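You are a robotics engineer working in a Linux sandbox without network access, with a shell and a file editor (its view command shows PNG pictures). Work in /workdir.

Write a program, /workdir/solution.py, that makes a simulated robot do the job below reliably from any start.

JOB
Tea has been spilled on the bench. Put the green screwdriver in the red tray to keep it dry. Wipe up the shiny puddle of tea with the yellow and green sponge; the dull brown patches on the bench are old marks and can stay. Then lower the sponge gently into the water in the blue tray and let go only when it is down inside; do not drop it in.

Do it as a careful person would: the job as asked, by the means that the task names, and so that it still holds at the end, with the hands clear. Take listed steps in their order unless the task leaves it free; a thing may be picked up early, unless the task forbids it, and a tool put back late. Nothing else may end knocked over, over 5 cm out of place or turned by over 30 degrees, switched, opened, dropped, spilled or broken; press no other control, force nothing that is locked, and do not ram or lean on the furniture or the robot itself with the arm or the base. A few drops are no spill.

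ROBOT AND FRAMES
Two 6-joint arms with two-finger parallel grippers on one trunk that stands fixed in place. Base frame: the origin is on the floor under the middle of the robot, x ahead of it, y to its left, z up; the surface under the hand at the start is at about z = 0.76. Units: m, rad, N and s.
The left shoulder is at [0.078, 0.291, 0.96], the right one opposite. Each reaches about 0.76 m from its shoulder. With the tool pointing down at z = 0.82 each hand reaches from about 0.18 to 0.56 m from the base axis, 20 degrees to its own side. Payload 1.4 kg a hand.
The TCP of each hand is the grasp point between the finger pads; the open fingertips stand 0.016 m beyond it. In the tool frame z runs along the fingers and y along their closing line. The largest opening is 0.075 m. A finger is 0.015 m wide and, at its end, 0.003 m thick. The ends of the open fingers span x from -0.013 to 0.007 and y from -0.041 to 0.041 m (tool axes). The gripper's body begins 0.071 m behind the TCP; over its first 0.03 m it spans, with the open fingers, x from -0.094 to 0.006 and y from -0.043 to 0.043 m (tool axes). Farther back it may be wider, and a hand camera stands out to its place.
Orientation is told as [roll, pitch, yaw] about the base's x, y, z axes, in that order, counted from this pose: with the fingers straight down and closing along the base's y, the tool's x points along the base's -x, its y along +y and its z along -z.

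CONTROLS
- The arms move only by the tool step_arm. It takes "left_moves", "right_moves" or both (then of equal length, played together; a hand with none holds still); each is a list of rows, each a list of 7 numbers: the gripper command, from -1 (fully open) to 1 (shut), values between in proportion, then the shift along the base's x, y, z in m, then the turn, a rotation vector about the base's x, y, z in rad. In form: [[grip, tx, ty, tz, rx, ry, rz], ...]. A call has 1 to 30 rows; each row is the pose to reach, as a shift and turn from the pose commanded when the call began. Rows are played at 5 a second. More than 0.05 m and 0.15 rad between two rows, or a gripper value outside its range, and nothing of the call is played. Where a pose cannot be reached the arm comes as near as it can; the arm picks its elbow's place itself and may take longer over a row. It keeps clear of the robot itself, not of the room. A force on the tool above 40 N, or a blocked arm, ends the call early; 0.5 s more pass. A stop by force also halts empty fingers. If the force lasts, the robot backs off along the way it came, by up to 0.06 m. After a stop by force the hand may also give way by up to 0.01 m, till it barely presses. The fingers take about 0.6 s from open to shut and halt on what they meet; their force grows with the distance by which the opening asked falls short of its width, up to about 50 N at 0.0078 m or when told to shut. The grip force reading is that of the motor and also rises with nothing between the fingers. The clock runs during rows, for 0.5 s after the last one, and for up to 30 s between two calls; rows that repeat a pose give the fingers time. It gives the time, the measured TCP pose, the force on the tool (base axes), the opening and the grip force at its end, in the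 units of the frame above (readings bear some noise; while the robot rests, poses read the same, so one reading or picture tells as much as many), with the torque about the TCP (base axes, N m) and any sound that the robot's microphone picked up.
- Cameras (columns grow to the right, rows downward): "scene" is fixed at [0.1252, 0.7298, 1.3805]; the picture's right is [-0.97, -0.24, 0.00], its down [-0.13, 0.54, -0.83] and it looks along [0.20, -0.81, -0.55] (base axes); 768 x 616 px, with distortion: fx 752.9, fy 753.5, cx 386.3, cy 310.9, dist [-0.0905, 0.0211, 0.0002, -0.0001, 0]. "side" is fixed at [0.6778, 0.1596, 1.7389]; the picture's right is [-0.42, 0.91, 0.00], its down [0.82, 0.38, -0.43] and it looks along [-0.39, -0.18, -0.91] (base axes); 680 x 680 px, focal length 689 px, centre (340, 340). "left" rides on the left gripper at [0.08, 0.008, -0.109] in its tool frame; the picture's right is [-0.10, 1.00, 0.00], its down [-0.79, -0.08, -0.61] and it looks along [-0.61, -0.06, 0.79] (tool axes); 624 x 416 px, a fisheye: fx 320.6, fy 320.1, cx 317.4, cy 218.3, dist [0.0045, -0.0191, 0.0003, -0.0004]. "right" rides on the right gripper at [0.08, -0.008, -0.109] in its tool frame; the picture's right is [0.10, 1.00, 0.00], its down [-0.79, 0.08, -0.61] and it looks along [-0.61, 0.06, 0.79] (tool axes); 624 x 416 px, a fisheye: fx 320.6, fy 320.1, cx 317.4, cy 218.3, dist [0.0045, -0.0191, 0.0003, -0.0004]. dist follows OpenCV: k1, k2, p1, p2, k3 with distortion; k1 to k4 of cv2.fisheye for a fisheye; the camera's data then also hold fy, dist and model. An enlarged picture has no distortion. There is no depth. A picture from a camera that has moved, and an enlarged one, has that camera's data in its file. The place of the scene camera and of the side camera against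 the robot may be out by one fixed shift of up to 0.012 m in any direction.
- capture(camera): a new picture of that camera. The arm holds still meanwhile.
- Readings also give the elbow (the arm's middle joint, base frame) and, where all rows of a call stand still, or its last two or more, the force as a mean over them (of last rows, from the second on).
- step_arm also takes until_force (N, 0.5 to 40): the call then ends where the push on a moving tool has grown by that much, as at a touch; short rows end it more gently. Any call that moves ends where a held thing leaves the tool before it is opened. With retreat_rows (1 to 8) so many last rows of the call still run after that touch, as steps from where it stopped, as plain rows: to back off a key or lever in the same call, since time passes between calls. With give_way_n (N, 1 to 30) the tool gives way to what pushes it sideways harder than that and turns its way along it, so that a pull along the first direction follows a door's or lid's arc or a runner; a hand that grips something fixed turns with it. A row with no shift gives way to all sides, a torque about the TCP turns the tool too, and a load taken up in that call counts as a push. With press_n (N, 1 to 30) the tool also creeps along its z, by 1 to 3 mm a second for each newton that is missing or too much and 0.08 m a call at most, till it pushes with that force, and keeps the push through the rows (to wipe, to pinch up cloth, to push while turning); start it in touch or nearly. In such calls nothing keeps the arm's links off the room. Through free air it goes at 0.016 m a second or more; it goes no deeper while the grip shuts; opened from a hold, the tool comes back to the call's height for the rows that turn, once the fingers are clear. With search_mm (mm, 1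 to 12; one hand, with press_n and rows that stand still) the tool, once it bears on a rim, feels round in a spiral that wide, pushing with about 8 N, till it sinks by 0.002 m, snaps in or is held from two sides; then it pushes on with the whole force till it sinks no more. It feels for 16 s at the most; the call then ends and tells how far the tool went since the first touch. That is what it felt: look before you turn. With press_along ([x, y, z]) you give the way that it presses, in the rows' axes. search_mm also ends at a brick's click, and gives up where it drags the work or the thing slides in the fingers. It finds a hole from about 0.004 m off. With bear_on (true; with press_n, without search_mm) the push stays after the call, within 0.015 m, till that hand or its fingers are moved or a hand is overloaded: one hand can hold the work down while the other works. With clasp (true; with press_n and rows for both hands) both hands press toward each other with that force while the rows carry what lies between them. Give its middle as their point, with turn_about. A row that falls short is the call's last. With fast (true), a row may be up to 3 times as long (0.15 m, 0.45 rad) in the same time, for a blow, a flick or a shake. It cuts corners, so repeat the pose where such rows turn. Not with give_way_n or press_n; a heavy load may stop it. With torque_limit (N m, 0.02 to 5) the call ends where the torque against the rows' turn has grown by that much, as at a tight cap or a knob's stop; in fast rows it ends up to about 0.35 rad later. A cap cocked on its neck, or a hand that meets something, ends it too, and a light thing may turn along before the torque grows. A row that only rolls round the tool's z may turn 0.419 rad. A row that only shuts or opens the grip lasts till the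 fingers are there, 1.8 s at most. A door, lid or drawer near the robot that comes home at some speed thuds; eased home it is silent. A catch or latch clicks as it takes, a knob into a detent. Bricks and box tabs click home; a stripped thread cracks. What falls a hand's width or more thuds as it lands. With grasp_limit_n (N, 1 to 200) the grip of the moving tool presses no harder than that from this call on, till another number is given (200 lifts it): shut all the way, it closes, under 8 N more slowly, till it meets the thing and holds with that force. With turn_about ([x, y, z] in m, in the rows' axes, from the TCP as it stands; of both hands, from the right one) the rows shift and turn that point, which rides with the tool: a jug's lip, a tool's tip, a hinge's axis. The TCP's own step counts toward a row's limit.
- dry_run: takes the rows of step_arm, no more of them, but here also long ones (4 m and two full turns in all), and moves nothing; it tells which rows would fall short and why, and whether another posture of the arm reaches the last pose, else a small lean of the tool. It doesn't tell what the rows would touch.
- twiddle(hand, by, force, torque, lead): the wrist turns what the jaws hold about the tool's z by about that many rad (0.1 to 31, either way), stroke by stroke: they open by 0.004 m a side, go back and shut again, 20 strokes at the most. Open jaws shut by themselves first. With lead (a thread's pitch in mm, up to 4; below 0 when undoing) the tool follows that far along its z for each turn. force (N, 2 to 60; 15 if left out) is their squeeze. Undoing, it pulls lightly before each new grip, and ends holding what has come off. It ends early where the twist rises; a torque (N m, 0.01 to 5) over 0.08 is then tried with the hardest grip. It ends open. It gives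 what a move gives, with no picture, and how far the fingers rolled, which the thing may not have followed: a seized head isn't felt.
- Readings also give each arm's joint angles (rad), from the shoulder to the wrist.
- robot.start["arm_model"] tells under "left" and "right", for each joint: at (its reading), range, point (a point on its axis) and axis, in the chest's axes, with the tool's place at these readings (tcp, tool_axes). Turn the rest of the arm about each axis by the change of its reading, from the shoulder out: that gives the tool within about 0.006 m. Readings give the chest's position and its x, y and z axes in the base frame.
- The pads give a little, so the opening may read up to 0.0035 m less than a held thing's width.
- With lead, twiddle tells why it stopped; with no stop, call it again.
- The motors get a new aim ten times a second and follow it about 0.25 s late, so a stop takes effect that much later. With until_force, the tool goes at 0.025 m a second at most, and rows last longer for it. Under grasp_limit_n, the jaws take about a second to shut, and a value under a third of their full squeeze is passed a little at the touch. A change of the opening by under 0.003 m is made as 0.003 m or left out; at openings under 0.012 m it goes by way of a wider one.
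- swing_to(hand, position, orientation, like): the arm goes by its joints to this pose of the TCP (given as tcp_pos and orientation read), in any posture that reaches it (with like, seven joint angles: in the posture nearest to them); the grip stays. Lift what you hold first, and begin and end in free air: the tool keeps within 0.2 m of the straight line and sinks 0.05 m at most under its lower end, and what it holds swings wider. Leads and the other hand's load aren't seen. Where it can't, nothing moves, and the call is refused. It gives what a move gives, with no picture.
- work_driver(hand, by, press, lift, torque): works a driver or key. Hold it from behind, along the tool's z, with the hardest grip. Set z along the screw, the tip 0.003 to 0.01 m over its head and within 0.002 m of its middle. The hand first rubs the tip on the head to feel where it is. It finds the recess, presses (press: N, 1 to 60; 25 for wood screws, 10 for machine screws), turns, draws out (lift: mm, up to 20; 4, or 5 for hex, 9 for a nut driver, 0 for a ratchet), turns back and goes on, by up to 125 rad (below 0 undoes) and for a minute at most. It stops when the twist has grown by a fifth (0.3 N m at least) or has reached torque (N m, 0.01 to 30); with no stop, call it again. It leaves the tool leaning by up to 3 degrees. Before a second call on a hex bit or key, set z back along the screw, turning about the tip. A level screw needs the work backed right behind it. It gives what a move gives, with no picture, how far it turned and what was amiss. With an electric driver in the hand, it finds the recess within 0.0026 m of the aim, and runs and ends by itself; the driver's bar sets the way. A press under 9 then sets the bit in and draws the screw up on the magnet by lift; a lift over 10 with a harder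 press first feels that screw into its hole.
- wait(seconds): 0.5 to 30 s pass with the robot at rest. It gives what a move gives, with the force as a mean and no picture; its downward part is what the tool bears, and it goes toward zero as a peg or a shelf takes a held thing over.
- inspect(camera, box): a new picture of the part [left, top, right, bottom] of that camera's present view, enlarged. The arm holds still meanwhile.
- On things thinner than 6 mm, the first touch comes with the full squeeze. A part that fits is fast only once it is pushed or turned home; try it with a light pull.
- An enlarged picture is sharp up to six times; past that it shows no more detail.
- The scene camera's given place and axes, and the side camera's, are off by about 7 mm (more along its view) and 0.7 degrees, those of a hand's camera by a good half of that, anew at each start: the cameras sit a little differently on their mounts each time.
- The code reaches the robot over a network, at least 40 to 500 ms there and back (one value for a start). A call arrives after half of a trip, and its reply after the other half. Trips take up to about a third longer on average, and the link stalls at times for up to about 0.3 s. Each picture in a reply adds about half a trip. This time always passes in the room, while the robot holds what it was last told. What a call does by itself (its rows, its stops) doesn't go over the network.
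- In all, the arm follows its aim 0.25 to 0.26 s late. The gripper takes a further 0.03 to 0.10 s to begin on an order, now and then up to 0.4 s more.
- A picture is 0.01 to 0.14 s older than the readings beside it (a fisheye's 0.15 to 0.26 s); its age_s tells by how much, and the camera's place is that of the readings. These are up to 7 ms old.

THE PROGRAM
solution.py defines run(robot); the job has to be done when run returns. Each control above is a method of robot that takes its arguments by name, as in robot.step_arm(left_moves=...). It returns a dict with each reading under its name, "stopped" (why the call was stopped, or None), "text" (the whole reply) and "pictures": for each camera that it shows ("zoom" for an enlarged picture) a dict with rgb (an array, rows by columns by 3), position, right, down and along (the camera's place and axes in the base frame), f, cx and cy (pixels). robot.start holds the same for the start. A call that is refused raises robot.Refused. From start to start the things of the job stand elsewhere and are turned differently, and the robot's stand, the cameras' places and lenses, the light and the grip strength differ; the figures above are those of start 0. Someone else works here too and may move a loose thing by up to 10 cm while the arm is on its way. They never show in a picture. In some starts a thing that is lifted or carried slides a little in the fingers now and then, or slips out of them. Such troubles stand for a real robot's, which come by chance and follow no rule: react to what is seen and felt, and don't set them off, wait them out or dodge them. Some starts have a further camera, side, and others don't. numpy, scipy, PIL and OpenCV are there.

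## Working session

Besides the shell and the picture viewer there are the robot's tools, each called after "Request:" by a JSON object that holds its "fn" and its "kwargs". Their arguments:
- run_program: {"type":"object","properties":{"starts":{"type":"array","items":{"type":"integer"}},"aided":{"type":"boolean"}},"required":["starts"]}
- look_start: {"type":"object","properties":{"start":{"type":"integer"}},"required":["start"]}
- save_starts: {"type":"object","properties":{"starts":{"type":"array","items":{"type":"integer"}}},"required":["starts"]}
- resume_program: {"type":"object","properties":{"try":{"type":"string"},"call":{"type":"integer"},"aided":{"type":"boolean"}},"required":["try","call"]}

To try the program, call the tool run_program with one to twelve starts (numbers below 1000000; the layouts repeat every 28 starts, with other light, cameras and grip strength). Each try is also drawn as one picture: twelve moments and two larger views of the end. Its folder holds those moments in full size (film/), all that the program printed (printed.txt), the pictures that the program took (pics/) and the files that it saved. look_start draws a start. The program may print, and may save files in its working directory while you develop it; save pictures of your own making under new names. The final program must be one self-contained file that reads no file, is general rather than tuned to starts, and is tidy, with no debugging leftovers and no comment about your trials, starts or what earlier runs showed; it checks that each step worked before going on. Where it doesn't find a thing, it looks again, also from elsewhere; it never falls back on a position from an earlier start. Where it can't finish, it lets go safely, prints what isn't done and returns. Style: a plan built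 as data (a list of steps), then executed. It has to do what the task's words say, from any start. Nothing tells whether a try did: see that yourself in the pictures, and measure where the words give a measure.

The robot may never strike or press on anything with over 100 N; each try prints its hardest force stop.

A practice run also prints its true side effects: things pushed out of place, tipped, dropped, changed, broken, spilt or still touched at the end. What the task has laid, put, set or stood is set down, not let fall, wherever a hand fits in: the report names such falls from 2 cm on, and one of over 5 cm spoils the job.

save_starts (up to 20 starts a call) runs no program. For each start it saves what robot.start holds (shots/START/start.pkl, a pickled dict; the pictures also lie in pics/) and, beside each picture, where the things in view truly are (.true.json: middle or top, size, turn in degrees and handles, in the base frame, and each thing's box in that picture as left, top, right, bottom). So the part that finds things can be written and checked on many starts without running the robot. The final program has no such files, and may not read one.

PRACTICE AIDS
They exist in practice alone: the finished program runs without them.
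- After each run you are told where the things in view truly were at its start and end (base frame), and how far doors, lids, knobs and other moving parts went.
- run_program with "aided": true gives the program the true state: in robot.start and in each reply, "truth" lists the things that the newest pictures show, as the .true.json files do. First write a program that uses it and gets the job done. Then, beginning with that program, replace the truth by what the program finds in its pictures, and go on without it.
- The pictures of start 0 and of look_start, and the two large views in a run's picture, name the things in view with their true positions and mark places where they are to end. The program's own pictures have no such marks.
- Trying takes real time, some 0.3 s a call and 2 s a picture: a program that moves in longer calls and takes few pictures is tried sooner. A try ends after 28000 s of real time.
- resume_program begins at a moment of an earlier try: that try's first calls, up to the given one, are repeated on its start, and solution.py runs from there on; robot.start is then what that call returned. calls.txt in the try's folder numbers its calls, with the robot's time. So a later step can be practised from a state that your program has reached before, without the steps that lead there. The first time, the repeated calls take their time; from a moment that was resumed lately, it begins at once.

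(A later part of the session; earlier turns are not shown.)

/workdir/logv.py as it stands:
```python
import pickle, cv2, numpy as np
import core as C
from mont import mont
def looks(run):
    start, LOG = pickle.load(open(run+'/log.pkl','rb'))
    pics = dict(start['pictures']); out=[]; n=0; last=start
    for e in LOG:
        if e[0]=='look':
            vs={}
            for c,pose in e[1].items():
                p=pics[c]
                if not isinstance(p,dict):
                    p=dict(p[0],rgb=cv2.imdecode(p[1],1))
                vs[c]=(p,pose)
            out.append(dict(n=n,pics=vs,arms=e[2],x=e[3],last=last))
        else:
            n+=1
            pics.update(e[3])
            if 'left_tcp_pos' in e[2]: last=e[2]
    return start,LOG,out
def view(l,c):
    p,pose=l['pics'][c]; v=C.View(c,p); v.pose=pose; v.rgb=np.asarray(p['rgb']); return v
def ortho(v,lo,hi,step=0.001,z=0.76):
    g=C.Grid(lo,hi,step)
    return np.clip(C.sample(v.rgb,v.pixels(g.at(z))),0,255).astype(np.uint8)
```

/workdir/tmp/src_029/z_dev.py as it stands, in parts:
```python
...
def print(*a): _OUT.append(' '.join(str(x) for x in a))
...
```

Request:
{"fn": "run_program", "kwargs": {"starts": [177,178,179,180,181,182,183,184,185,186]}}

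```text
start 177: the program ran to its end; ended at 170 s after 134 calls; force stops 0; side effects: none; picture: runs/033_start177/film.png
truly, at the start (base frame, m): terminal screwdriver middle [0.312, -0.235, 0.768], turned 90.0 degrees; tray reject top [0.64, -0.01, 0.763], turned 0.0 degrees; sponge middle [0.393, 0.234, 0.776]; TO TEST tray middle [0.706, 0.192, 0.78], turned 163.0 degrees; lead plug middle [0.428, -0.131, 0.764], turned to 0.0 degrees (shut 0.0, open 75.0); lead cable middle [0.441, -0.182, 0.763], turned to -0.0 degrees (shut 0.0, open 75.0); output lead middle [0.458, -0.217, 0.763], turned -141.0 degrees; rubber band middle [0.471, -0.229, 0.761], turned -90.0 degrees; wire offcut middle [0.441, -0.276, 0.761], turned -90.0 degrees; wire offcut middle [0.429, -0.291, 0.761], turned -90.0 degrees; wire offcut middle [0.452, -0.276, 0.761], turned -90.0 degrees; wire offcut middle [0.417, -0.312, 0.761], turned -90.0 degrees; lead plug middle [0.465, -0.3, 0.764], turned to -0.1 degrees (shut 0.0, open 75.0); crimping pliers middle [0.567, -0.17, 0.766], turned 12.0 degrees; wire offcut middle [0.41, -0.355, 0.761], turned -90.0 degrees; lead plug middle [0.451, -0.337, 0.764], turned to -0.1 degrees (shut 0.0, open 75.0)
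truly, at the end (base frame, m): terminal screwdriver middle [0.668, -0.001, 0.772], turned -1.0 degrees; tray reject top [0.641, -0.011, 0.763], turned 0.0 degrees; sponge middle [0.699, 0.195, 0.78]; TO TEST tray middle [0.706, 0.192, 0.78], turned 162.0 degrees; wire offcut middle [0.41, -0.355, 0.761], turned -90.0 degrees; wire offcut middle [0.417, -0.312, 0.761], turned -90.0 degrees; wire offcut middle [0.429, -0.291, 0.761], turned -90.0 degrees; wire offcut middle [0.441, -0.276, 0.761], turned -90.0 degrees; lead plug middle [0.451, -0.337, 0.764], turned to -0.1 degrees (shut 0.0, open 75.0); wired led driver middle [0.334, -0.499, 0.77], turned 15.0 degrees; wired led driver middle [0.369, -0.488, 0.77], turned 16.0 degrees; wire offcut middle [0.452, -0.276, 0.761], turned -90.0 degrees; lead plug middle [0.465, -0.3, 0.764], turned to -0.1 degrees (shut 0.0, open 75.0); wired led driver middle [0.405, -0.477, 0.77], turned 16.0 degrees; terminal release button middle [0.333, -0.523, 0.779], slid to -0.0 (shut 0.0, open 0.002); terminal release button middle [0.368, -0.513, 0.779], slid to -0.0 (shut 0.0, open 0.002)
truly, parts that move: lead plug turns from 0 (shut) to 75 (open) degrees: 0 at the start, 0 to 0 on the way, 0 at the end; lead cable turns from 0 (shut) to 75 (open) degrees: -0 at the start, -0.1 to -0 on the way, -0 at the end; lead plug turns from 0 (shut) to 75 (open) degrees: -0.1 at the start, -0.1 to -0.1 on the way, -0.1 at the end; lead plug turns from 0 (shut) to 75 (open) degrees: -0.1 at the start, -0.1 to -0.1 on the way, -0.1 at the end; lead cable turns from 0 (shut) to 75 (open) degrees: -0.1 at the start, -0.1 to -0.1 on the way, -0.1 at the end; lead cable turns from 0 (shut) to 75 (open) degrees: -0.1 at the start, -0.1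 to -0.1 on the way, -0.1 at the end; lead cable turns from 0 (shut) to 75 (open) degrees: -0 at the start, -0 to -0 on the way, -0 at the end; crimping pliers handle turns from 0 (shut) to 32 (open) degrees: 0 at the start, 0 to 0 on the way, 0 at the end
Done: find the things and the puddle
Done: put the screwdriver in the red tray
Done: look the bench over again
Done: wipe up the tea with the sponge
Done: lower the sponge into the water in the blue tray
Done: draw the hands clear and check the trays

start 178: the program ran to its end; ended at 208 s after 135 calls; force stops 0; side effects: none; picture: runs/033_start178/film.png
truly, at the start (base frame, m): terminal screwdriver middle [0.277, -0.232, 0.768], turned -63.0 degrees; tray reject top [0.59, -0.01, 0.763], turned 0.0 degrees; sponge middle [0.36, 0.258, 0.776]; TO TEST tray middle [0.637, 0.207, 0.78], turned 58.0 degrees; lead plug middle [0.378, -0.131, 0.764], turned to 0.0 degrees (shut 0.0, open 75.0); lead cable middle [0.391, -0.182, 0.763], turned to -0.0 degrees (shut 0.0, open 75.0); output lead middle [0.408, -0.217, 0.763], turned -141.0 degrees; rubber band middle [0.421, -0.229, 0.761], turned -90.0 degrees; wire offcut middle [0.39, -0.277, 0.761], turned -90.0 degrees; wire offcut middle [0.402, -0.276, 0.761], turned -90.0 degrees; wire offcut middle [0.379, -0.291, 0.761], turned -90.0 degrees; wire offcut middle [0.367, -0.312, 0.761], turned -90.0 degrees; lead plug middle [0.415, -0.301, 0.764], turned to -0.1 degrees (shut 0.0, open 75.0); crimping pliers middle [0.517, -0.17, 0.766], turned 12.0 degrees; crimping pliers handle middle [0.521, -0.198, 0.766], turned to 0.0 degrees (shut 0.0, open 32.0); lead plug middle [0.401, -0.337, 0.764], turned to -0.1 degrees (shut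 0.0, open 75.0)
truly, at the end (base frame, m): terminal screwdriver middle [0.606, 0.005, 0.772], turned -15.0 degrees; tray reject top [0.596, -0.008, 0.763], turned 0.0 degrees; sponge middle [0.634, 0.19, 0.78]; TO TEST tray middle [0.637, 0.207, 0.78], turned 58.0 degrees; wire offcut middle [0.36, -0.356, 0.761], turned -90.0 degrees; wire offcut middle [0.367, -0.312, 0.761], turned -90.0 degrees; wire offcut middle [0.379, -0.291, 0.761], turned -90.0 degrees; lead plug middle [0.401, -0.337, 0.764], turned to -0.1 degrees (shut 0.0, open 75.0); wire offcut middle [0.39, -0.277, 0.761], turned -90.0 degrees; wire offcut middle [0.402, -0.276, 0.761], turned -90.0 degrees; lead plug middle [0.415, -0.301, 0.764], turned to -0.1 degrees (shut 0.0, open 75.0); lead cable middle [0.428, -0.352, 0.763], turned to -0.1 degrees (shut 0.0, open 75.0); lead cable middle [0.423, -0.385, 0.763], turned to -0.1 degrees (shut 0.0, open 75.0); wired led driver middle [0.386, -0.456, 0.77], turned 16.0 degrees; wired led driver middle [0.355, -0.477, 0.77], turned 16.0 degrees; wired led driver middle [0.319, -0.488, 0.77], turned 16.0 degrees
truly, parts that move: lead plug turns from 0 (shut) to 75 (open) degrees: 0 at the start, 0 to 0 on the way, 0 at the end; lead cable turns from 0 (shut) to 75 (open) degrees: -0 at the start, -0 to -0 on the way, -0 at the end; lead plug turns from 0 (shut) to 75 (open) degrees: -0.1 at the start, -0.1 to -0.1 on the way, -0.1 at the end; crimping pliers handle turns from 0 (shut) to 32 (open) degrees: 0 at the start, 0 to 0 on the way, 0 at the end; lead plug turns from 0 (shut) to 75 (open) degrees: -0.1 at the start, -0.1 to -0.1 on the way, -0.1 at the end; lead cable turns from 0 (shut) to 75 (open) degrees: -0.1 at the start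, -0.1 to -0.1 on the way, -0.1 at the end; lead cable turns from 0 (shut) to 75 (open) degrees: -0.1 at the start, -0.1 to -0.1 on the way, -0.1 at the end; lead cable turns from 0 (shut) to 75 (open) degrees: -0 at the start, -0 to -0 on the way, -0 at the end
Done: find the things and the puddle
Done: put the screwdriver in the red tray
Done: look the bench over again
Done: wipe up the tea with the sponge
Done: lower the sponge into the water in the blue tray
Done: draw the hands clear and check the trays

start 179: the program ran to its end; ended at 164 s after 136 calls; force stops 0; side effects: none; picture: runs/033_start179/film.png
truly, at the start (base frame, m): terminal screwdriver middle [0.252, -0.259, 0.768], turned -128.0 degrees; tray reject top [0.54, -0.01, 0.763], turned 0.0 degrees; sponge middle [0.322, 0.102, 0.776]; TO TEST tray middle [0.596, 0.211, 0.78], turned -133.0 degrees; lead plug middle [0.328, -0.131, 0.764], turned to 0.0 degrees (shut 0.0, open 75.0); lead cable middle [0.341, -0.182, 0.763], turned to -0.0 degrees (shut 0.0, open 75.0); output lead middle [0.358, -0.217, 0.763], turned -141.0 degrees; rubber band middle [0.371, -0.229, 0.761], turned -90.0 degrees; wire offcut middle [0.341, -0.276, 0.761], turned -90.0 degrees; wire offcut middle [0.352, -0.276, 0.761], turned -90.0 degrees; wire offcut middle [0.329, -0.291, 0.761], turned -90.0 degrees; crimping pliers middle [0.467, -0.17, 0.766], turned 12.0 degrees; wire offcut middle [0.317, -0.312, 0.761], turned -90.0 degrees; crimping pliers handle middle [0.471, -0.198, 0.766], turned to 0.0 degrees (shut 0.0, open 32.0); lead plug middle [0.365, -0.3, 0.764], turned to -0.1 degrees (shut 0.0, open 75.0); lead plug middle [0.351, -0.337, 0.764], turned to -0.1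 degrees (shut 0.0, open 75.0)
truly, at the end (base frame, m): terminal screwdriver middle [0.577, -0.013, 0.772], turned -45.0 degrees; tray reject top [0.543, -0.009, 0.763], turned 0.0 degrees; sponge middle [0.588, 0.197, 0.78]; TO TEST tray middle [0.596, 0.211, 0.78], turned -133.0 degrees; wire offcut middle [0.317, -0.312, 0.761], turned -90.0 degrees; wire offcut middle [0.31, -0.355, 0.761], turned -90.0 degrees; lead plug middle [0.351, -0.337, 0.764], turned to -0.1 degrees (shut 0.0, open 75.0); wire offcut middle [0.329, -0.291, 0.761], turned -90.0 degrees; wire offcut middle [0.341, -0.276, 0.761], turned -90.0 degrees; lead plug middle [0.365, -0.3, 0.764], turned to -0.1 degrees (shut 0.0, open 75.0); wire offcut middle [0.352, -0.276, 0.761], turned -90.0 degrees; lead cable middle [0.378, -0.352, 0.763], turned to -0.1 degrees (shut 0.0, open 75.0); lead cable middle [0.373, -0.385, 0.763], turned to -0.1 degrees (shut 0.0, open 75.0); output lead middle [0.399, -0.347, 0.762], turned -10.0 degrees; output lead middle [0.391, -0.389, 0.762], turned -153.0 degrees; lead plug middle [0.375, -0.42, 0.764], turned to -0.0 degrees (shut 0.0, open 75.0)
truly, parts that move: lead plug turns from 0 (shut) to 75 (open) degrees: 0 at the start, 0 to 0 on the way, 0 at the end; lead cable turns from 0 (shut) to 75 (open) degrees: -0 at the start, -0 to -0 on the way, -0 at the end; crimping pliers handle turns from 0 (shut) to 32 (open) degrees: 0 at the start, 0 to 0 on the way, 0 at the end; lead plug turns from 0 (shut) to 75 (open) degrees: -0.1 at the start, -0.1 to -0.1 on the way, -0.1 at the end; lead plug turns from 0 (shut) to 75 (open) degrees: -0.1 at the start, -0.1 to -0.1 on the way, -0.1 at the end; lead cable turns from 0 (shut) to 75 (open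) degrees: -0.1 at the start, -0.1 to -0.1 on the way, -0.1 at the end; lead cable turns from 0 (shut) to 75 (open) degrees: -0.1 at the start, -0.1 to -0.1 on the way, -0.1 at the end; lead plug turns from 0 (shut) to 75 (open) degrees: -0 at the start, -0 to -0 on the way, -0 at the end
Done: find the things and the puddle
Done: put the screwdriver in the red tray
Done: look the bench over again
Done: wipe up the tea with the sponge
Done: lower the sponge into the water in the blue tray
Done: draw the hands clear and check the trays

start 180: the program ran to its end; ended at 206 s after 145 calls; force stops 0; side effects: none; picture: runs/033_start180/film.png
truly, at the start (base frame, m): terminal screwdriver middle [0.26, -0.23, 0.768], turned -77.0 degrees; tray reject top [0.54, -0.01, 0.763], turned 0.0 degrees; sponge middle [0.352, 0.243, 0.776]; TO TEST tray middle [0.53, 0.225, 0.78], turned -165.0 degrees; lead plug middle [0.328, -0.131, 0.764], turned to 0.0 degrees (shut 0.0, open 75.0); lead cable middle [0.341, -0.182, 0.763], turned to -0.0 degrees (shut 0.0, open 75.0); output lead middle [0.358, -0.217, 0.763], turned -141.0 degrees; rubber band middle [0.371, -0.229, 0.761], turned -90.0 degrees; crimping pliers middle [0.467, -0.17, 0.766], turned 12.0 degrees; wire offcut middle [0.34, -0.277, 0.761], turned -90.0 degrees; wire offcut middle [0.352, -0.276, 0.761], turned -90.0 degrees; crimping pliers handle middle [0.471, -0.198, 0.766], turned to 0.0 degrees (shut 0.0, open 32.0); wire offcut middle [0.329, -0.291, 0.761], turned -90.0 degrees; lead plug middle [0.365, -0.301, 0.764], turned to -0.1 degrees (shut 0.0, open 75.0); wire offcut middle [0.317, -0.312, 0.761], turned -90.0 degrees; REJECT tray middle [0.54, -0.01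, 0.78], turned 0.0 degrees
truly, at the end (base frame, m): terminal screwdriver middle [0.567, 0.01, 0.772], turned -15.0 degrees; tray reject top [0.542, -0.009, 0.763], turned 0.0 degrees; sponge middle [0.526, 0.222, 0.78]; TO TEST tray middle [0.53, 0.225, 0.78], turned -165.0 degrees; wire offcut middle [0.317, -0.312, 0.761], turned -90.0 degrees; wire offcut middle [0.31, -0.356, 0.761], turned -90.0 degrees; wire offcut middle [0.329, -0.291, 0.761], turned -90.0 degrees; lead plug middle [0.351, -0.337, 0.764], turned to -0.1 degrees (shut 0.0, open 75.0); wire offcut middle [0.34, -0.277, 0.761], turned -90.0 degrees; lead plug middle [0.365, -0.301, 0.764], turned to -0.1 degrees (shut 0.0, open 75.0); wire offcut middle [0.352, -0.276, 0.761], turned -90.0 degrees; lead cable middle [0.378, -0.352, 0.763], turned to -0.1 degrees (shut 0.0, open 75.0); lead cable middle [0.373, -0.385, 0.763], turned to -0.1 degrees (shut 0.0, open 75.0); output lead middle [0.399, -0.347, 0.762], turned -10.0 degrees; output lead middle [0.391, -0.389, 0.762], turned -153.0 degrees; output lead middle [0.358, -0.217, 0.763], turned -141.0 degrees
truly, parts that move: lead plug turns from 0 (shut) to 75 (open) degrees: 0 at the start, 0 to 0 on the way, 0 at the end; lead cable turns from 0 (shut) to 75 (open) degrees: -0 at the start, -0 to -0 on the way, -0 at the end; crimping pliers handle turns from 0 (shut) to 32 (open) degrees: 0 at the start, 0 to 0 on the way, 0 at the end; lead plug turns from 0 (shut) to 75 (open) degrees: -0.1 at the start, -0.1 to -0.1 on the way, -0.1 at the end; lead plug turns from 0 (shut) to 75 (open) degrees: -0.1 at the start, -0.1 to -0.1 on the way, -0.1 at the end; lead cable turns from 0 (shut) to 75 (open) degrees: -0.1 at the start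, -0.1 to -0.1 on the way, -0.1 at the end; lead cable turns from 0 (shut) to 75 (open) degrees: -0.1 at the start, -0.1 to -0.1 on the way, -0.1 at the end; lead plug turns from 0 (shut) to 75 (open) degrees: -0 at the start, -0 to -0 on the way, -0 at the end
Done: find the things and the puddle
Setback: the screwdriver has moved
Done: put the screwdriver in the red tray
Done: look the bench over again
Done: wipe up the tea with the sponge
Done: lower the sponge into the water in the blue tray
Done: draw the hands clear and check the trays

start 181: the program ran to its end; ended at 155 s after 129 calls; force stops 0; side effects: none; picture: runs/033_start181/film.png
truly, at the start (base frame, m): terminal screwdriver middle [0.314, -0.107, 0.768], turned 95.0 degrees; tray reject top [0.64, -0.01, 0.763], turned 0.0 degrees; sponge middle [0.381, 0.216, 0.776]; TO TEST tray middle [0.627, 0.186, 0.78], turned 160.0 degrees; lead plug middle [0.428, -0.131, 0.764], turned to 0.0 degrees (shut 0.0, open 75.0); lead cable middle [0.441, -0.182, 0.763], turned to -0.0 degrees (shut 0.0, open 75.0); output lead middle [0.458, -0.217, 0.763], turned -141.0 degrees; rubber band middle [0.471, -0.229, 0.761], turned -90.0 degrees; wire offcut middle [0.44, -0.277, 0.761], turned -90.0 degrees; wire offcut middle [0.429, -0.291, 0.761], turned -90.0 degrees; wire offcut middle [0.452, -0.276, 0.761], turned -90.0 degrees; wire offcut middle [0.417, -0.312, 0.761], turned -90.0 degrees; lead plug middle [0.465, -0.301, 0.764], turned to -0.1 degrees (shut 0.0, open 75.0); crimping pliers middle [0.567, -0.17, 0.766], turned 12.0 degrees; crimping pliers handle middle [0.571, -0.198, 0.766], turned to 0.0 degrees (shut 0.0, open 32.0); wire offcut middle [0.41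, -0.356, 0.761], turned -90.0 degrees
truly, at the end (base frame, m): terminal screwdriver middle [0.667, 0.003, 0.772], turned 4.0 degrees; tray reject top [0.64, -0.011, 0.763], turned 0.0 degrees; sponge middle [0.623, 0.191, 0.78]; TO TEST tray middle [0.627, 0.186, 0.78], turned 160.0 degrees; wire offcut middle [0.41, -0.356, 0.761], turned -90.0 degrees; wire offcut middle [0.417, -0.312, 0.761], turned -90.0 degrees; wire offcut middle [0.429, -0.291, 0.761], turned -90.0 degrees; wire offcut middle [0.44, -0.277, 0.761], turned -90.0 degrees; lead plug middle [0.451, -0.337, 0.764], turned to -0.1 degrees (shut 0.0, open 75.0); wire offcut middle [0.452, -0.276, 0.761], turned -90.0 degrees; wired led driver middle [0.334, -0.499, 0.77], turned 15.0 degrees; wired led driver middle [0.369, -0.488, 0.77], turned 16.0 degrees; lead plug middle [0.465, -0.301, 0.764], turned to -0.1 degrees (shut 0.0, open 75.0); wired led driver middle [0.405, -0.477, 0.77], turned 16.0 degrees; terminal release button middle [0.332, -0.523, 0.779], slid to -0.0 (shut 0.0, open 0.002); terminal release button middle [0.368, -0.513, 0.779], slid to -0.0 (shut 0.0, open 0.002)
truly, parts that move: lead plug turns from 0 (shut) to 75 (open) degrees: 0 at the start, 0 to 0 on the way, 0 at the end; lead cable turns from 0 (shut) to 75 (open) degrees: -0 at the start, -0.1 to -0 on the way, -0 at the end; lead plug turns from 0 (shut) to 75 (open) degrees: -0.1 at the start, -0.1 to -0.1 on the way, -0.1 at the end; crimping pliers handle turns from 0 (shut) to 32 (open) degrees: 0 at the start, 0 to 0 on the way, 0 at the end; lead plug turns from 0 (shut) to 75 (open) degrees: -0.1 at the start, -0.1 to -0.1 on the way, -0.1 at the end; terminal release button slides from 0 (shut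) to 2 (open) mm: -0 at the start, -0 to -0 on the way, -0 at the end; lead cable turns from 0 (shut) to 75 (open) degrees: -0 at the start, -0 to -0 on the way, -0 at the end; lead cable turns from 0 (shut) to 75 (open) degrees: -0.1 at the start, -0.1 to -0.1 on the way, -0.1 at the end
Done: find the things and the puddle
Done: put the screwdriver in the red tray
Done: look the bench over again
Done: wipe up the tea with the sponge
Done: lower the sponge into the water in the blue tray
Done: draw the hands clear and check the trays

start 182: the program ran to its end; ended at 173 s after 129 calls; force stops 0; side effects: none; picture: runs/033_start182/film.png
truly, at the start (base frame, m): terminal screwdriver middle [0.314, -0.245, 0.768], turned -39.0 degrees; tray reject top [0.621, -0.069, 0.763], turned 174.0 degrees; sponge middle [0.336, 0.15, 0.776]; TO TEST tray middle [0.539, 0.13, 0.78], turned -3.0 degrees; wired led driver middle [0.284, -0.549, 0.77], turned 15.0 degrees; wired led driver middle [0.319, -0.538, 0.77], turned 16.0 degrees; terminal release button middle [0.318, -0.563, 0.779], slid to -0.0 (shut 0.0, open 0.002); terminal release button middle [0.282, -0.573, 0.779], slid to -0.0 (shut 0.0, open 0.002); terminal release button middle [0.354, -0.552, 0.779], slid to -0.0 (shut 0.0, open 0.002); wired led driver middle [0.355, -0.527, 0.77], turned 16.0 degrees; wire offcut middle [0.36, -0.406, 0.761], turned -90.0 degrees; terminal release button middle [0.385, -0.531, 0.779], slid to -0.0 (shut 0.0, open 0.002); wired led driver middle [0.386, -0.506, 0.77], turned 16.0 degrees; output lead middle [0.329, -0.579, 0.774], turned 16.0 degrees; output lead middle [0.292, -0.59, 0.774], turned 15.0 degrees; wire offcut middle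 [0.367, -0.362, 0.761], turned -90.0 degrees
truly, at the end (base frame, m): terminal screwdriver middle [0.613, -0.054, 0.772], turned 128.0 degrees; tray reject top [0.625, -0.069, 0.763], turned 174.0 degrees; sponge middle [0.545, 0.128, 0.78]; TO TEST tray middle [0.539, 0.13, 0.78], turned -3.0 degrees; wire offcut middle [0.367, -0.362, 0.761], turned -90.0 degrees; wire offcut middle [0.379, -0.341, 0.761], turned -90.0 degrees; wire offcut middle [0.39, -0.327, 0.761], turned -90.0 degrees; wire offcut middle [0.402, -0.326, 0.761], turned -90.0 degrees; wire offcut middle [0.36, -0.406, 0.761], turned -90.0 degrees; output lead middle [0.408, -0.267, 0.763], turned -141.0 degrees; lead plug middle [0.415, -0.351, 0.764], turned to -0.1 degrees (shut 0.0, open 75.0); lead plug middle [0.401, -0.387, 0.764], turned to -0.1 degrees (shut 0.0, open 75.0); lead cable middle [0.391, -0.232, 0.763], turned to -0.0 degrees (shut 0.0, open 75.0); rubber band middle [0.421, -0.279, 0.761], turned -90.0 degrees; lead plug middle [0.378, -0.181, 0.764], turned to 0.0 degrees (shut 0.0, open 75.0); lead cable middle [0.428, -0.402, 0.763], turned to -0.1 degrees (shut 0.0, open 75.0)
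truly, parts that move: terminal release button slides from 0 (shut) to 2 (open) mm: -0 at the start, -0 to -0 on the way, -0 at the end; lead plug turns from 0 (shut) to 75 (open) degrees: -0.1 at the start, -0.1 to -0.1 on the way, -0.1 at the end; lead plug turns from 0 (shut) to 75 (open) degrees: -0.1 at the start, -0.1 to -0.1 on the way, -0.1 at the end; lead cable turns from 0 (shut) to 75 (open) degrees: -0 at the start, -0 to -0 on the way, -0 at the end; lead cable turns from 0 (shut) to 75 (open) degrees: -0.1 at the start, -0.1 to -0.1 on the way, -0.1 at the end; lead cable turns from 0 (shut) to 75 (open) degrees: -0.1 at the start, -0.1 to -0.1 on the way, -0.1 at the end; lead plug turns from 0 (shut) to 75 (open) degrees: 0 at the start, 0 to 0 on the way, 0 at the end; lead cable turns from 0 (shut) to 75 (open) degrees: -0 at the start, -0 to -0 on the way, -0 at the end
Done: find the things and the puddle
Done: put the screwdriver in the red tray
Done: look the bench over again
Done: wipe up the tea with the sponge
Done: lower the sponge into the water in the blue tray
Done: draw the hands clear and check the trays

start 183: the program ran to its end; ended at 211 s after 141 calls; force stops 0; side effects: none; picture: runs/033_start183/film.png
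truly, at the start (base frame, m): terminal screwdriver middle [0.254, -0.217, 0.768], turned -151.0 degrees; tray reject top [0.558, -0.001, 0.763], turned 3.0 degrees; sponge middle [0.342, 0.237, 0.776]; TO TEST tray middle [0.543, 0.224, 0.78], turned -91.0 degrees; lead plug middle [0.328, -0.131, 0.764], turned to 0.0 degrees (shut 0.0, open 75.0); lead cable middle [0.341, -0.182, 0.763], turned to -0.0 degrees (shut 0.0, open 75.0); output lead middle [0.358, -0.217, 0.763], turned -141.0 degrees; rubber band middle [0.371, -0.229, 0.761], turned -90.0 degrees; wire offcut middle [0.341, -0.276, 0.761], turned -90.0 degrees; crimping pliers middle [0.467, -0.17, 0.766], turned 12.0 degrees; wire offcut middle [0.352, -0.276, 0.761], turned -90.0 degrees; wire offcut middle [0.329, -0.291, 0.761], turned -90.0 degrees; crimping pliers handle middle [0.471, -0.198, 0.766], turned to 0.0 degrees (shut 0.0, open 32.0); wire offcut middle [0.317, -0.312, 0.761], turned -90.0 degrees; lead plug middle [0.365, -0.3, 0.764], turned to -0.1 degrees (shut 0.0, open 75.0); lead plug middle [0.351, -0.337, 0.764], turned to -0.1 degrees (shut 0.0, open 75.0)
truly, at the end (base frame, m): terminal screwdriver middle [0.595, -0.001, 0.772], turned -41.0 degrees; tray reject top [0.561, 0.0, 0.763], turned 4.0 degrees; sponge middle [0.544, 0.235, 0.78]; TO TEST tray middle [0.543, 0.224, 0.78], turned -91.0 degrees; wire offcut middle [0.317, -0.312, 0.761], turned -90.0 degrees; wire offcut middle [0.31, -0.355, 0.761], turned -90.0 degrees; lead plug middle [0.351, -0.337, 0.764], turned to -0.1 degrees (shut 0.0, open 75.0); wire offcut middle [0.329, -0.291, 0.761], turned -90.0 degrees; wire offcut middle [0.341, -0.276, 0.761], turned -90.0 degrees; lead plug middle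 [0.365, -0.3, 0.764], turned to -0.1 degrees (shut 0.0, open 75.0); wire offcut middle [0.352, -0.276, 0.761], turned -90.0 degrees; lead cable middle [0.378, -0.352, 0.763], turned to -0.1 degrees (shut 0.0, open 75.0); lead cable middle [0.373, -0.385, 0.763], turned to -0.1 degrees (shut 0.0, open 75.0); output lead middle [0.399, -0.347, 0.762], turned -10.0 degrees; output lead middle [0.391, -0.389, 0.762], turned -153.0 degrees; lead plug middle [0.375, -0.42, 0.764], turned to -0.0 degrees (shut 0.0, open 75.0)
truly, parts that move: lead plug turns from 0 (shut) to 75 (open) degrees: 0 at the start, 0 to 0 on the way, 0 at the end; lead cable turns from 0 (shut) to 75 (open) degrees: -0 at the start, -0 to -0 on the way, -0 at the end; crimping pliers handle turns from 0 (shut) to 32 (open) degrees: 0 at the start, 0 to 0 on the way, 0 at the end; lead plug turns from 0 (shut) to 75 (open) degrees: -0.1 at the start, -0.1 to -0.1 on the way, -0.1 at the end; lead plug turns from 0 (shut) to 75 (open) degrees: -0.1 at the start, -0.1 to -0.1 on the way, -0.1 at the end; lead cable turns from 0 (shut) to 75 (open) degrees: -0.1 at the start, -0.1 to -0.1 on the way, -0.1 at the end; lead cable turns from 0 (shut) to 75 (open) degrees: -0.1 at the start, -0.1 to -0.1 on the way, -0.1 at the end; lead plug turns from 0 (shut) to 75 (open) degrees: -0 at the start, -0 to -0 on the way, -0 at the end
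Done: find the things and the puddle
Setback: the screwdriver has moved
Done: put the screwdriver in the red tray
Done: look the bench over again
Done: wipe up the tea with the sponge
Done: lower the sponge into the water in the blue tray
Done: draw the hands clear and check the trays

start 184: the program ran to its end; ended at 197 s after 128 calls; force stops 0; side effects: none; picture: runs/033_start184/film.png
truly, at the start (base frame, m): terminal screwdriver middle [0.268, -0.102, 0.768], turned 162.0 degrees; tray reject top [0.537, 0.051, 0.763], turned -5.0 degrees; sponge middle [0.276, 0.262, 0.776]; TO TEST tray middle [0.459, 0.266, 0.78], turned -79.0 degrees; lead plug middle [0.328, -0.081, 0.764], turned to 0.0 degrees (shut 0.0, open 75.0); lead cable middle [0.341, -0.132, 0.763], turned to -0.0 degrees (shut 0.0, open 75.0); output lead middle [0.358, -0.167, 0.763], turned -141.0 degrees; rubber band middle [0.371, -0.179, 0.761], turned -90.0 degrees; wire offcut middle [0.34, -0.227, 0.761], turned -90.0 degrees; wire offcut middle [0.352, -0.226, 0.761], turned -90.0 degrees; wire offcut middle [0.329, -0.241, 0.761], turned -90.0 degrees; crimping pliers middle [0.467, -0.12, 0.766], turned 12.0 degrees; crimping pliers handle middle [0.471, -0.148, 0.766], turned to 0.0 degrees (shut 0.0, open 32.0); wire offcut middle [0.317, -0.262, 0.761], turned -90.0 degrees; lead plug middle [0.365, -0.251, 0.764], turned to -0.1 degrees (shut 0.0, open 75.0); lead plug middle [0.351, -0.287, 0.764], turned to -0.1 degrees (shut 0.0, open 75.0)
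truly, at the end (base frame, m): terminal screwdriver middle [0.57, 0.044, 0.772], turned -36.0 degrees; tray reject top [0.541, 0.053, 0.763], turned -5.0 degrees; sponge middle [0.466, 0.264, 0.78]; TO TEST tray middle [0.459, 0.266, 0.78], turned -79.0 degrees; wire offcut middle [0.31, -0.306, 0.761], turned -90.0 degrees; lead plug middle [0.351, -0.287, 0.764], turned to -0.1 degrees (shut 0.0, open 75.0); wire offcut middle [0.317, -0.262, 0.761], turned -90.0 degrees; wired led driver middle [0.336, -0.406, 0.77], turned 16.0 degrees; terminal release button middle [0.335, -0.431, 0.779], slid to -0.0 (shut 0.0, open 0.002); lead cable middle [0.373, -0.335, 0.763], turned to -0.1 degrees (shut 0.0, open 75.0); wired led driver middle [0.305, -0.427, 0.77], turned 16.0 degrees; lead cable middle [0.378, -0.302, 0.763], turned to -0.1 degrees (shut 0.0, open 75.0); lead plug middle [0.375, -0.37, 0.764], turned to -0.0 degrees (shut 0.0, open 75.0); wire offcut middle [0.329, -0.241, 0.761], turned -90.0 degrees; terminal release button middle [0.304, -0.452, 0.779], slid to -0.0 (shut 0.0, open 0.002); output lead middle [0.391, -0.339, 0.762], turned -153.0 degrees
truly, parts that move: lead plug turns from 0 (shut) to 75 (open) degrees: 0 at the start, 0 to 0 on the way, 0 at the end; lead cable turns from 0 (shut) to 75 (open) degrees: -0 at the start, -0 to -0 on the way, -0 at the end; crimping pliers handle turns from 0 (shut) to 32 (open) degrees: 0 at the start, 0 to 0 on the way, 0 at the end; lead plug turns from 0 (shut) to 75 (open) degrees: -0.1 at the start, -0.1 to -0.1 on the way, -0.1 at the end; lead plug turns from 0 (shut) to 75 (open) degrees: -0.1 at the start, -0.1 to -0.1 on the way, -0.1 at the end; terminal release button slides from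 0 (shut) to 2 (open) mm: -0 at the start, -0 to -0 on the way, -0 at the end; lead cable turns from 0 (shut) to 75 (open) degrees: -0.1 at the start, -0.1 to -0.1 on the way, -0.1 at the end; lead cable turns from 0 (shut) to 75 (open) degrees: -0.1 at the start, -0.1 to -0.1 on the way, -0.1 at the end
Done: find the things and the puddle
Done: put the screwdriver in the red tray
Done: look the bench over again
Done: wipe up the tea with the sponge
Done: lower the sponge into the water in the blue tray
Done: draw the hands clear and check the trays

start 185: the program ran to its end; ended at 181 s after 128 calls; force stops 0; side effects: none; picture: runs/033_start185/film.png
truly, at the start (base frame, m): terminal screwdriver middle [0.246, -0.169, 0.768], turned -112.0 degrees; tray reject top [0.54, -0.01, 0.763], turned 0.0 degrees; sponge middle [0.279, 0.169, 0.776]; TO TEST tray middle [0.482, 0.211, 0.78], turned -76.0 degrees; lead plug middle [0.328, -0.131, 0.764], turned to 0.0 degrees (shut 0.0, open 75.0); lead cable middle [0.341, -0.182, 0.763], turned to -0.0 degrees (shut 0.0, open 75.0); output lead middle [0.358, -0.217, 0.763], turned -141.0 degrees; rubber band middle [0.371, -0.229, 0.761], turned -90.0 degrees; crimping pliers middle [0.467, -0.17, 0.766], turned 12.0 degrees; wire offcut middle [0.34, -0.277, 0.761], turned -90.0 degrees; wire offcut middle [0.352, -0.276, 0.761], turned -90.0 degrees; crimping pliers handle middle [0.471, -0.198, 0.766], turned to 0.0 degrees (shut 0.0, open 32.0); wire offcut middle [0.329, -0.291, 0.761], turned -90.0 degrees; REJECT tray middle [0.54, -0.01, 0.78], turned 0.0 degrees; wire offcut middle [0.317, -0.312, 0.761], turned -90.0 degrees; lead plug middle [0.365, -0.301, 0.764],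 turned to -0.1 degrees (shut 0.0, open 75.0)
truly, at the end (base frame, m): terminal screwdriver middle [0.563, -0.011, 0.772], turned 0.0 degrees; tray reject top [0.541, -0.007, 0.763], turned 0.0 degrees; sponge middle [0.481, 0.232, 0.78]; TO TEST tray middle [0.482, 0.211, 0.78], turned -76.0 degrees; wire offcut middle [0.317, -0.312, 0.761], turned -90.0 degrees; wire offcut middle [0.31, -0.356, 0.761], turned -90.0 degrees; lead plug middle [0.351, -0.337, 0.764], turned to -0.1 degrees (shut 0.0, open 75.0); wire offcut middle [0.329, -0.291, 0.761], turned -90.0 degrees; lead plug middle [0.365, -0.301, 0.764], turned to -0.1 degrees (shut 0.0, open 75.0); wire offcut middle [0.34, -0.277, 0.761], turned -90.0 degrees; wire offcut middle [0.352, -0.276, 0.761], turned -90.0 degrees; lead cable middle [0.378, -0.352, 0.763], turned to -0.1 degrees (shut 0.0, open 75.0); lead cable middle [0.373, -0.385, 0.763], turned to -0.1 degrees (shut 0.0, open 75.0); output lead middle [0.399, -0.347, 0.762], turned -10.0 degrees; output lead middle [0.391, -0.389, 0.762], turned -153.0 degrees; lead plug middle [0.375, -0.42, 0.764], turned to -0.0 degrees (shut 0.0, open 75.0)
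truly, parts that move: lead plug turns from 0 (shut) to 75 (open) degrees: 0 at the start, 0 to 0 on the way, 0 at the end; lead cable turns from 0 (shut) to 75 (open) degrees: -0 at the start, -0.1 to -0 on the way, -0 at the end; crimping pliers handle turns from 0 (shut) to 32 (open) degrees: 0 at the start, 0 to 0 on the way, 0 at the end; lead plug turns from 0 (shut) to 75 (open) degrees: -0.1 at the start, -0.1 to -0.1 on the way, -0.1 at the end; lead plug turns from 0 (shut) to 75 (open) degrees: -0.1 at the start, -0.1 to -0.1 on the way, -0.1 at the end; lead cable turns from 0 (shut) to 75 (open) degrees: -0.1 at the start, -0.1 to -0.1 on the way, -0.1 at the end; lead cable turns from 0 (shut) to 75 (open) degrees: -0.1 at the start, -0.1 to -0.1 on the way, -0.1 at the end; lead plug turns from 0 (shut) to 75 (open) degrees: -0 at the start, -0 to -0 on the way, -0 at the end
Done: find the things and the puddle
Done: put the screwdriver in the red tray
Done: look the bench over again
Done: wipe up the tea with the sponge
Done: lower the sponge into the water in the blue tray
Done: draw the hands clear and check the trays

start 186: the program ran to its end; ended at 215 s after 125 calls; force stops 0; side effects: none; picture: runs/033_start186/film.png
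truly, at the start (base frame, m): terminal screwdriver middle [0.312, -0.251, 0.768], turned 29.0 degrees; tray reject top [0.59, -0.01, 0.763], turned 0.0 degrees; sponge middle [0.425, 0.201, 0.776]; TO TEST tray middle [0.647, 0.209, 0.78], turned 48.0 degrees; lead plug middle [0.378, -0.131, 0.764], turned to 0.0 degrees (shut 0.0, open 75.0); lead cable middle [0.391, -0.182, 0.763], turned to -0.0 degrees (shut 0.0, open 75.0); output lead middle [0.408, -0.217, 0.763], turned -141.0 degrees; rubber band middle [0.421, -0.229, 0.761], turned -90.0 degrees; wire offcut middle [0.391, -0.276, 0.761], turned -90.0 degrees; wire offcut middle [0.402, -0.276, 0.761], turned -90.0 degrees; wire offcut middle [0.379, -0.291, 0.761], turned -90.0 degrees; crimping pliers middle [0.517, -0.17, 0.766], turned 12.0 degrees; wire offcut middle [0.367, -0.312, 0.761], turned -90.0 degrees; lead plug middle [0.415, -0.3, 0.764], turned to -0.1 degrees (shut 0.0, open 75.0); crimping pliers handle middle [0.521, -0.198, 0.766], turned to 0.0 degrees (shut 0.0, open 32.0); lead plug middle [0.401, -0.337, 0.764], turned to -0.1 degrees (shut 0.0, open 75.0)
truly, at the end (base frame, m): terminal screwdriver middle [0.582, 0.003, 0.772], turned 135.0 degrees; tray reject top [0.595, -0.01, 0.763], turned 0.0 degrees; sponge middle [0.639, 0.193, 0.78]; TO TEST tray middle [0.647, 0.209, 0.78], turned 49.0 degrees; wire offcut middle [0.36, -0.355, 0.761], turned -90.0 degrees; wire offcut middle [0.367, -0.312, 0.761], turned -90.0 degrees; wire offcut middle [0.379, -0.291, 0.761], turned -90.0 degrees; lead plug middle [0.401, -0.337, 0.764], turned to -0.1 degrees (shut 0.0, open 75.0); wire offcut middle [0.391, -0.276, 0.761], turned -90.0 degrees; wired led driver middle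 [0.319, -0.488, 0.77], turned 16.0 degrees; wired led driver middle [0.355, -0.477, 0.77], turned 16.0 degrees; wired led driver middle [0.284, -0.499, 0.77], turned 15.0 degrees; wire offcut middle [0.402, -0.276, 0.761], turned -90.0 degrees; lead plug middle [0.415, -0.3, 0.764], turned to -0.1 degrees (shut 0.0, open 75.0); wired led driver middle [0.386, -0.456, 0.77], turned 16.0 degrees; lead cable middle [0.428, -0.352, 0.763], turned to -0.1 degrees (shut 0.0, open 75.0)
truly, parts that move: lead plug turns from 0 (shut) to 75 (open) degrees: 0 at the start, 0 to 0 on the way, 0 at the end; lead cable turns from 0 (shut) to 75 (open) degrees: -0 at the start, -0.1 to -0 on the way, -0.1 at the end; lead plug turns from 0 (shut) to 75 (open) degrees: -0.1 at the start, -0.1 to -0.1 on the way, -0.1 at the end; crimping pliers handle turns from 0 (shut) to 32 (open) degrees: 0 at the start, 0 to 0 on the way, 0 at the end; lead plug turns from 0 (shut) to 75 (open) degrees: -0.1 at the start, -0.1 to -0.1 on the way, -0.1 at the end; lead cable turns from 0 (shut) to 75 (open) degrees: -0.1 at the start, -0.1 to -0.1 on the way, -0.1 at the end; lead cable turns from 0 (shut) to 75 (open) degrees: -0.1 at the start, -0.1 to -0.1 on the way, -0.1 at the end; lead cable turns from 0 (shut) to 75 (open) degrees: -0 at the start, -0 to -0 on the way, -0 at the end
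Done: find the things and the puddle
Done: put the screwdriver in the red tray
Done: look the bench over again
Done: wipe up the tea with the sponge
Done: lower the sponge into the water in the blue tray
Done: draw the hands clear and check the trays
```

```bash
cd /workdir && cmp solution.py tmp/final_033.py && echo same && ls runs | grep '^033' && cat wipes.py && cat ends.py && python3 wipes.py '033_*' && cp tmp/m1.png tmp/wipes_033.png && python3 ends.py '033_*' && cp tmp/m1.png tmp/ends_033.png && python3 -c "
from PIL import Image
for n in ('wipes','ends'): print(n, Image.open('tmp/%s_033.png'%n).size)"
```

```text
same
033_start177
033_start178
033_start179
033_start180
033_start181
033_start182
033_start183
033_start184
033_start185
033_start186
import sys,glob,json; sys.path.insert(0,'/workdir')
from logv import *
import core
def pic(p):
    d=json.load(open(p[:-4]+'.json')); d['rgb']=cv2.imread(p)[...,::-1].copy(); return d
G=core.Grid((0.14,-0.14),(0.54,0.34),0.002)
ims=[];lab=[]
for r in sorted(sum((glob.glob('runs/'+a) for a in sys.argv[1:]),[])):
    row=[]
    ps=sorted(glob.glob(r+'/pics/*_side.png')); sc=sorted(glob.glob(r+'/pics/*_scene.png'))
    for p in ((ps[1],ps[-1],sc[-1]) if len(ps)>1 else (sc[1],sc[-1])):
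        d=pic(p); v=core.View(p.split('_')[-1][:-4],d)
        row.append(core.sample(d['rgb'],v.pixels(G.at(0.76))).astype(np.uint8)[::-1,::-1])
    ims.append(np.hstack(row)); lab.append(r[9:])
mont(ims,3,520,'tmp/m1.png',lab)
import sys,glob; sys.path.insert(0,'/workdir')
from logv import *
ims=[];lab=[]
for r in sorted(sum((glob.glob('runs/'+a) for a in sys.argv[1:]),[])):
    im=cv2.imread(r+'/film.png')[...,::-1]; ims.append(im[600:,70:570]); lab.append(r[9:])
mont(ims,4,390,'tmp/m1.png',lab)
wipes (1560, 576)
ends (1560, 936)
```

View /workdir/tmp/wipes_033.png

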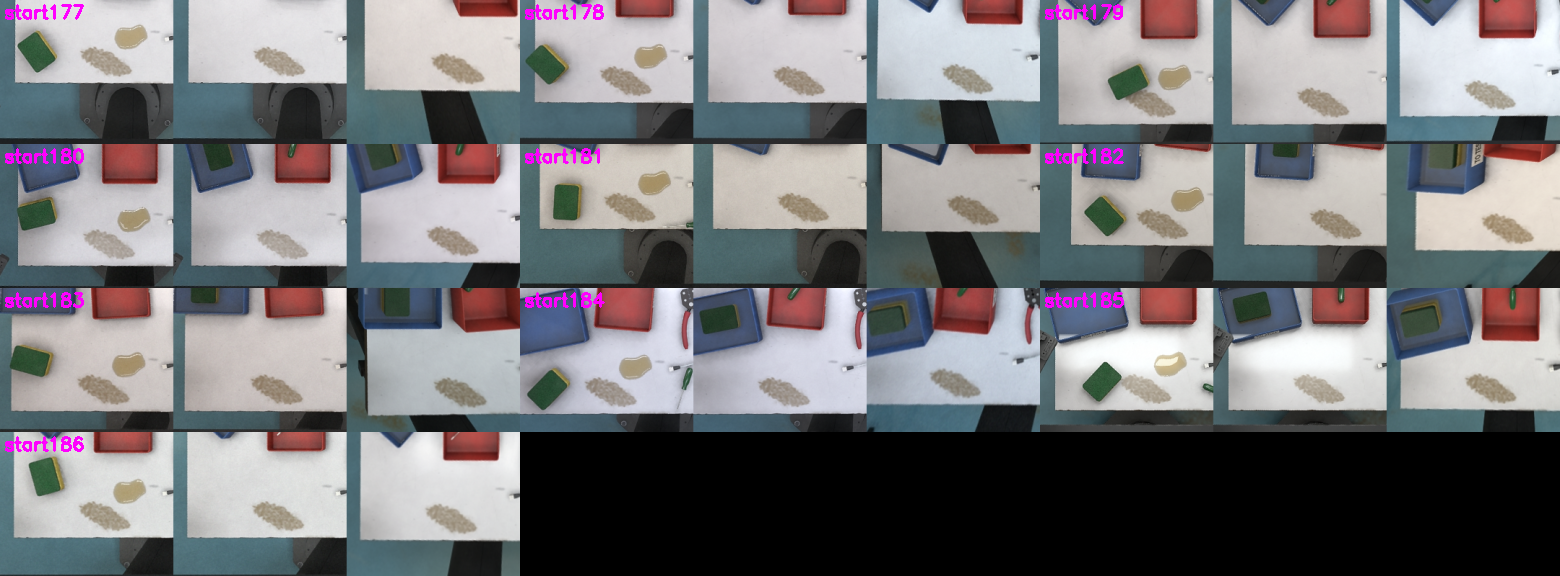

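View /workdir/tmp/ends_033.png

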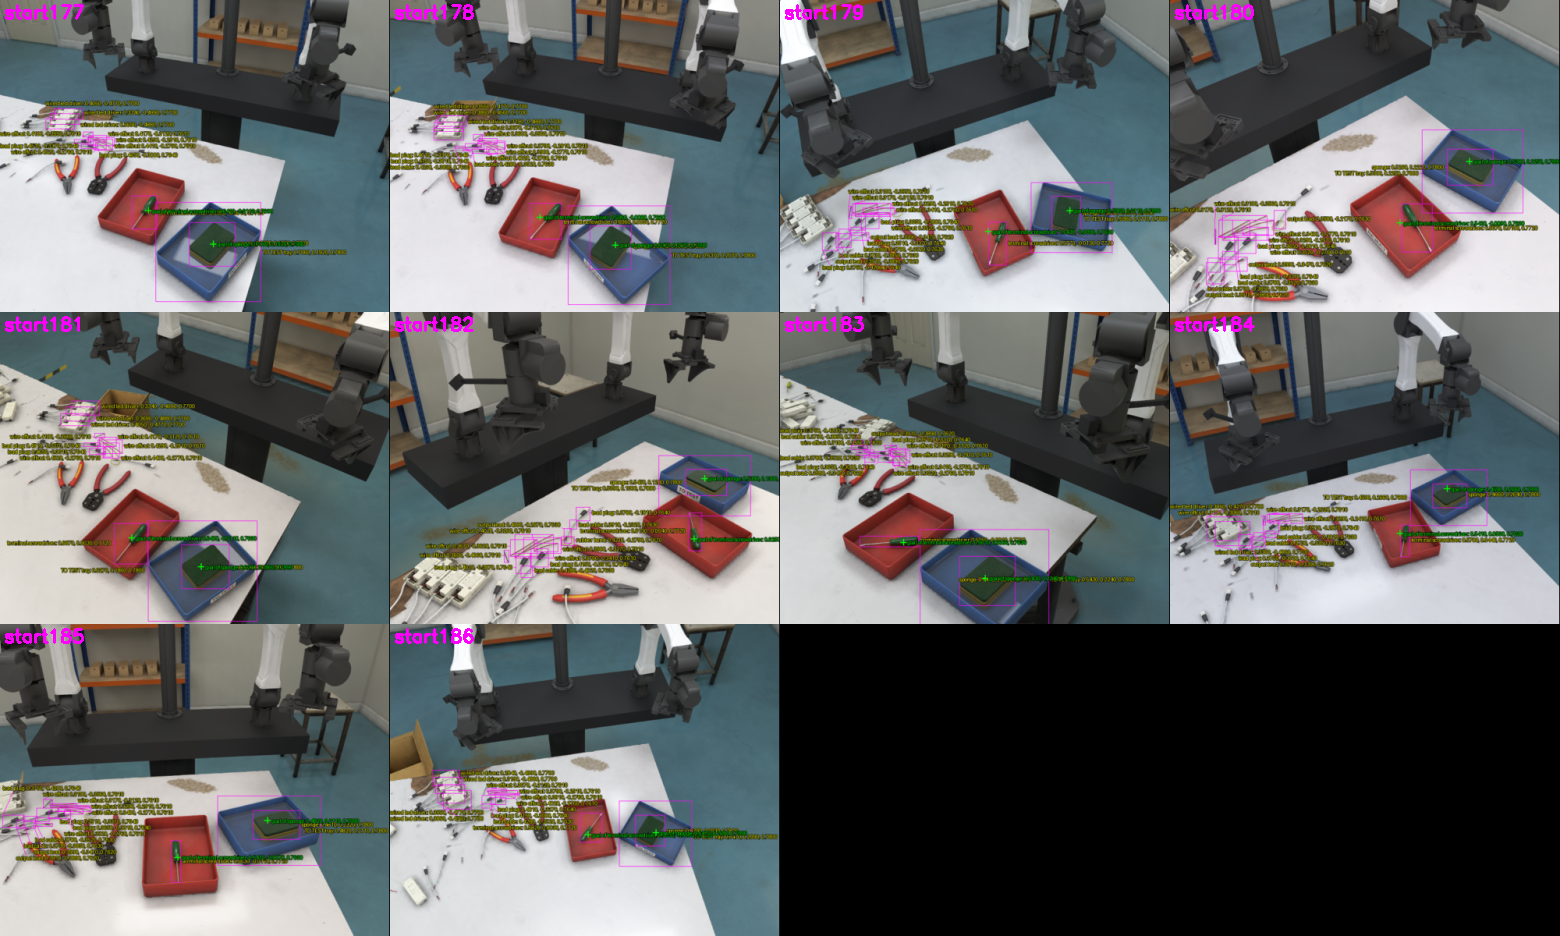

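```bash
cd /workdir && python3 -m py_compile solution.py && echo compiles && grep -nE '^(import|from) ' solution.py; echo '--- file access / aids / leftovers'; grep -nE 'open\(|pickle|imread|imwrite|np\.(load|save)|truth|\.json|environ|TODO|DEBUG|debug|fault|trial|start [0-9]|earlier run' solution.py; echo '--- head and tail'; sed -n 1,22p solution.py; echo ...; tail -n 62 solution.py
```

```text
compiles
7:import cv2
8:import numpy as np
9:from scipy.spatial.transform import Rotation
--- file access / aids / leftovers
971:    return min(plans, key=lambda plan: plan[1], default=(None, np.inf))
--- head and tail
"""Put the screwdriver in the red tray, wipe up the tea, lay the sponge in the blue tray.

The trays, the sponge and the screwdriver are found by colour and fitted by their
outlines.  The same fit estimates how far each camera and hand is from its reading,
so moves are planned in true coordinates.  PLAN, at the end, lists the steps.
"""
import cv2
import numpy as np
from scipy.spatial.transform import Rotation

BENCH = 0.76
TRAY = np.array([0.200, 0.150, 0.040])
TRAY_WALL = 0.006
TRAY_FLOOR = 0.003
SPONGE = np.array([0.095, 0.065, 0.032])
HANDLE = np.array([0.063, 0.016, 0.016])
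SHAFT = 0.063
FULL_OPENING = 0.075
FINGER_REACH = 0.016
FINGER_TIPS = np.array([[0.0047, -0.0397, 0.016], [0.0047, 0.0397, 0.016]])
HANDS = ("left", "right")
TRAYS = ("red tray", "blue tray")
...
                self.bring_over(arm, asides[index])
                self.look(*HANDS)
                surface.add(self.views.values())
                if (surface.seen[grown(self.puddle, 2)] > 0.3).mean() > 0.99:
                    return surface.amber() & self.watched
        raise Setback("cannot see the wiped place")

    def withdraw(self):
        for arm in self.arms.values():
            self.park(arm)
        for thing in HOME:
            if not self.lies_home(thing):
                self.put_away(thing)

    def give_up(self):
        """Sets down whatever is still held, in its tray if it can, and draws the hands clear."""
        for arm in self.arms.values():
            for action, argument in ((self.put_away, arm.load), (self.set_aside, arm), (self.set_down, arm)):
                if arm.load:
                    attempt(self, action, [argument], 1)
        attempt(self, self.recover, [], 2)


# ------------------------------------------------------------------ the plan

PLAN = [
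    ("find the things and the puddle", Job.survey, []),
    ("put the screwdriver in the red tray", Job.put_away, ["screwdriver"]),
    ("look the bench over again", Job.survey, []),
    ("wipe up the tea with the sponge", Job.wipe_up, ["sponge"]),
    ("lower the sponge into the water in the blue tray", Job.put_away, ["sponge"]),
    ("draw the hands clear and check the trays", Job.withdraw, []),
]


def attempt(job, action, arguments, tries):
    """Whether the action worked, in so many tries.  A picture that cannot be made sense of counts as a setback."""
    for number in range(tries):
        try:
            if number:
                job.recover()
            action(*arguments)
            return True
        except (Setback, job.robot.Refused, ValueError, IndexError, cv2.error) as setback:
            print("Setback:", setback)
    return False


def report_undone(job, steps):
    for words, action, arguments in steps:
        if not (action is Job.put_away and job.lies_home(*arguments)):
            print("Not done:", words)


def run(robot):
    job = Job(robot)
    for number, (words, action, arguments) in enumerate(PLAN):
        if not attempt(job, action, [job, *arguments], 6):
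            job.give_up()
            report_undone(job, PLAN[number:])
            return
        print("Done:", words)
```

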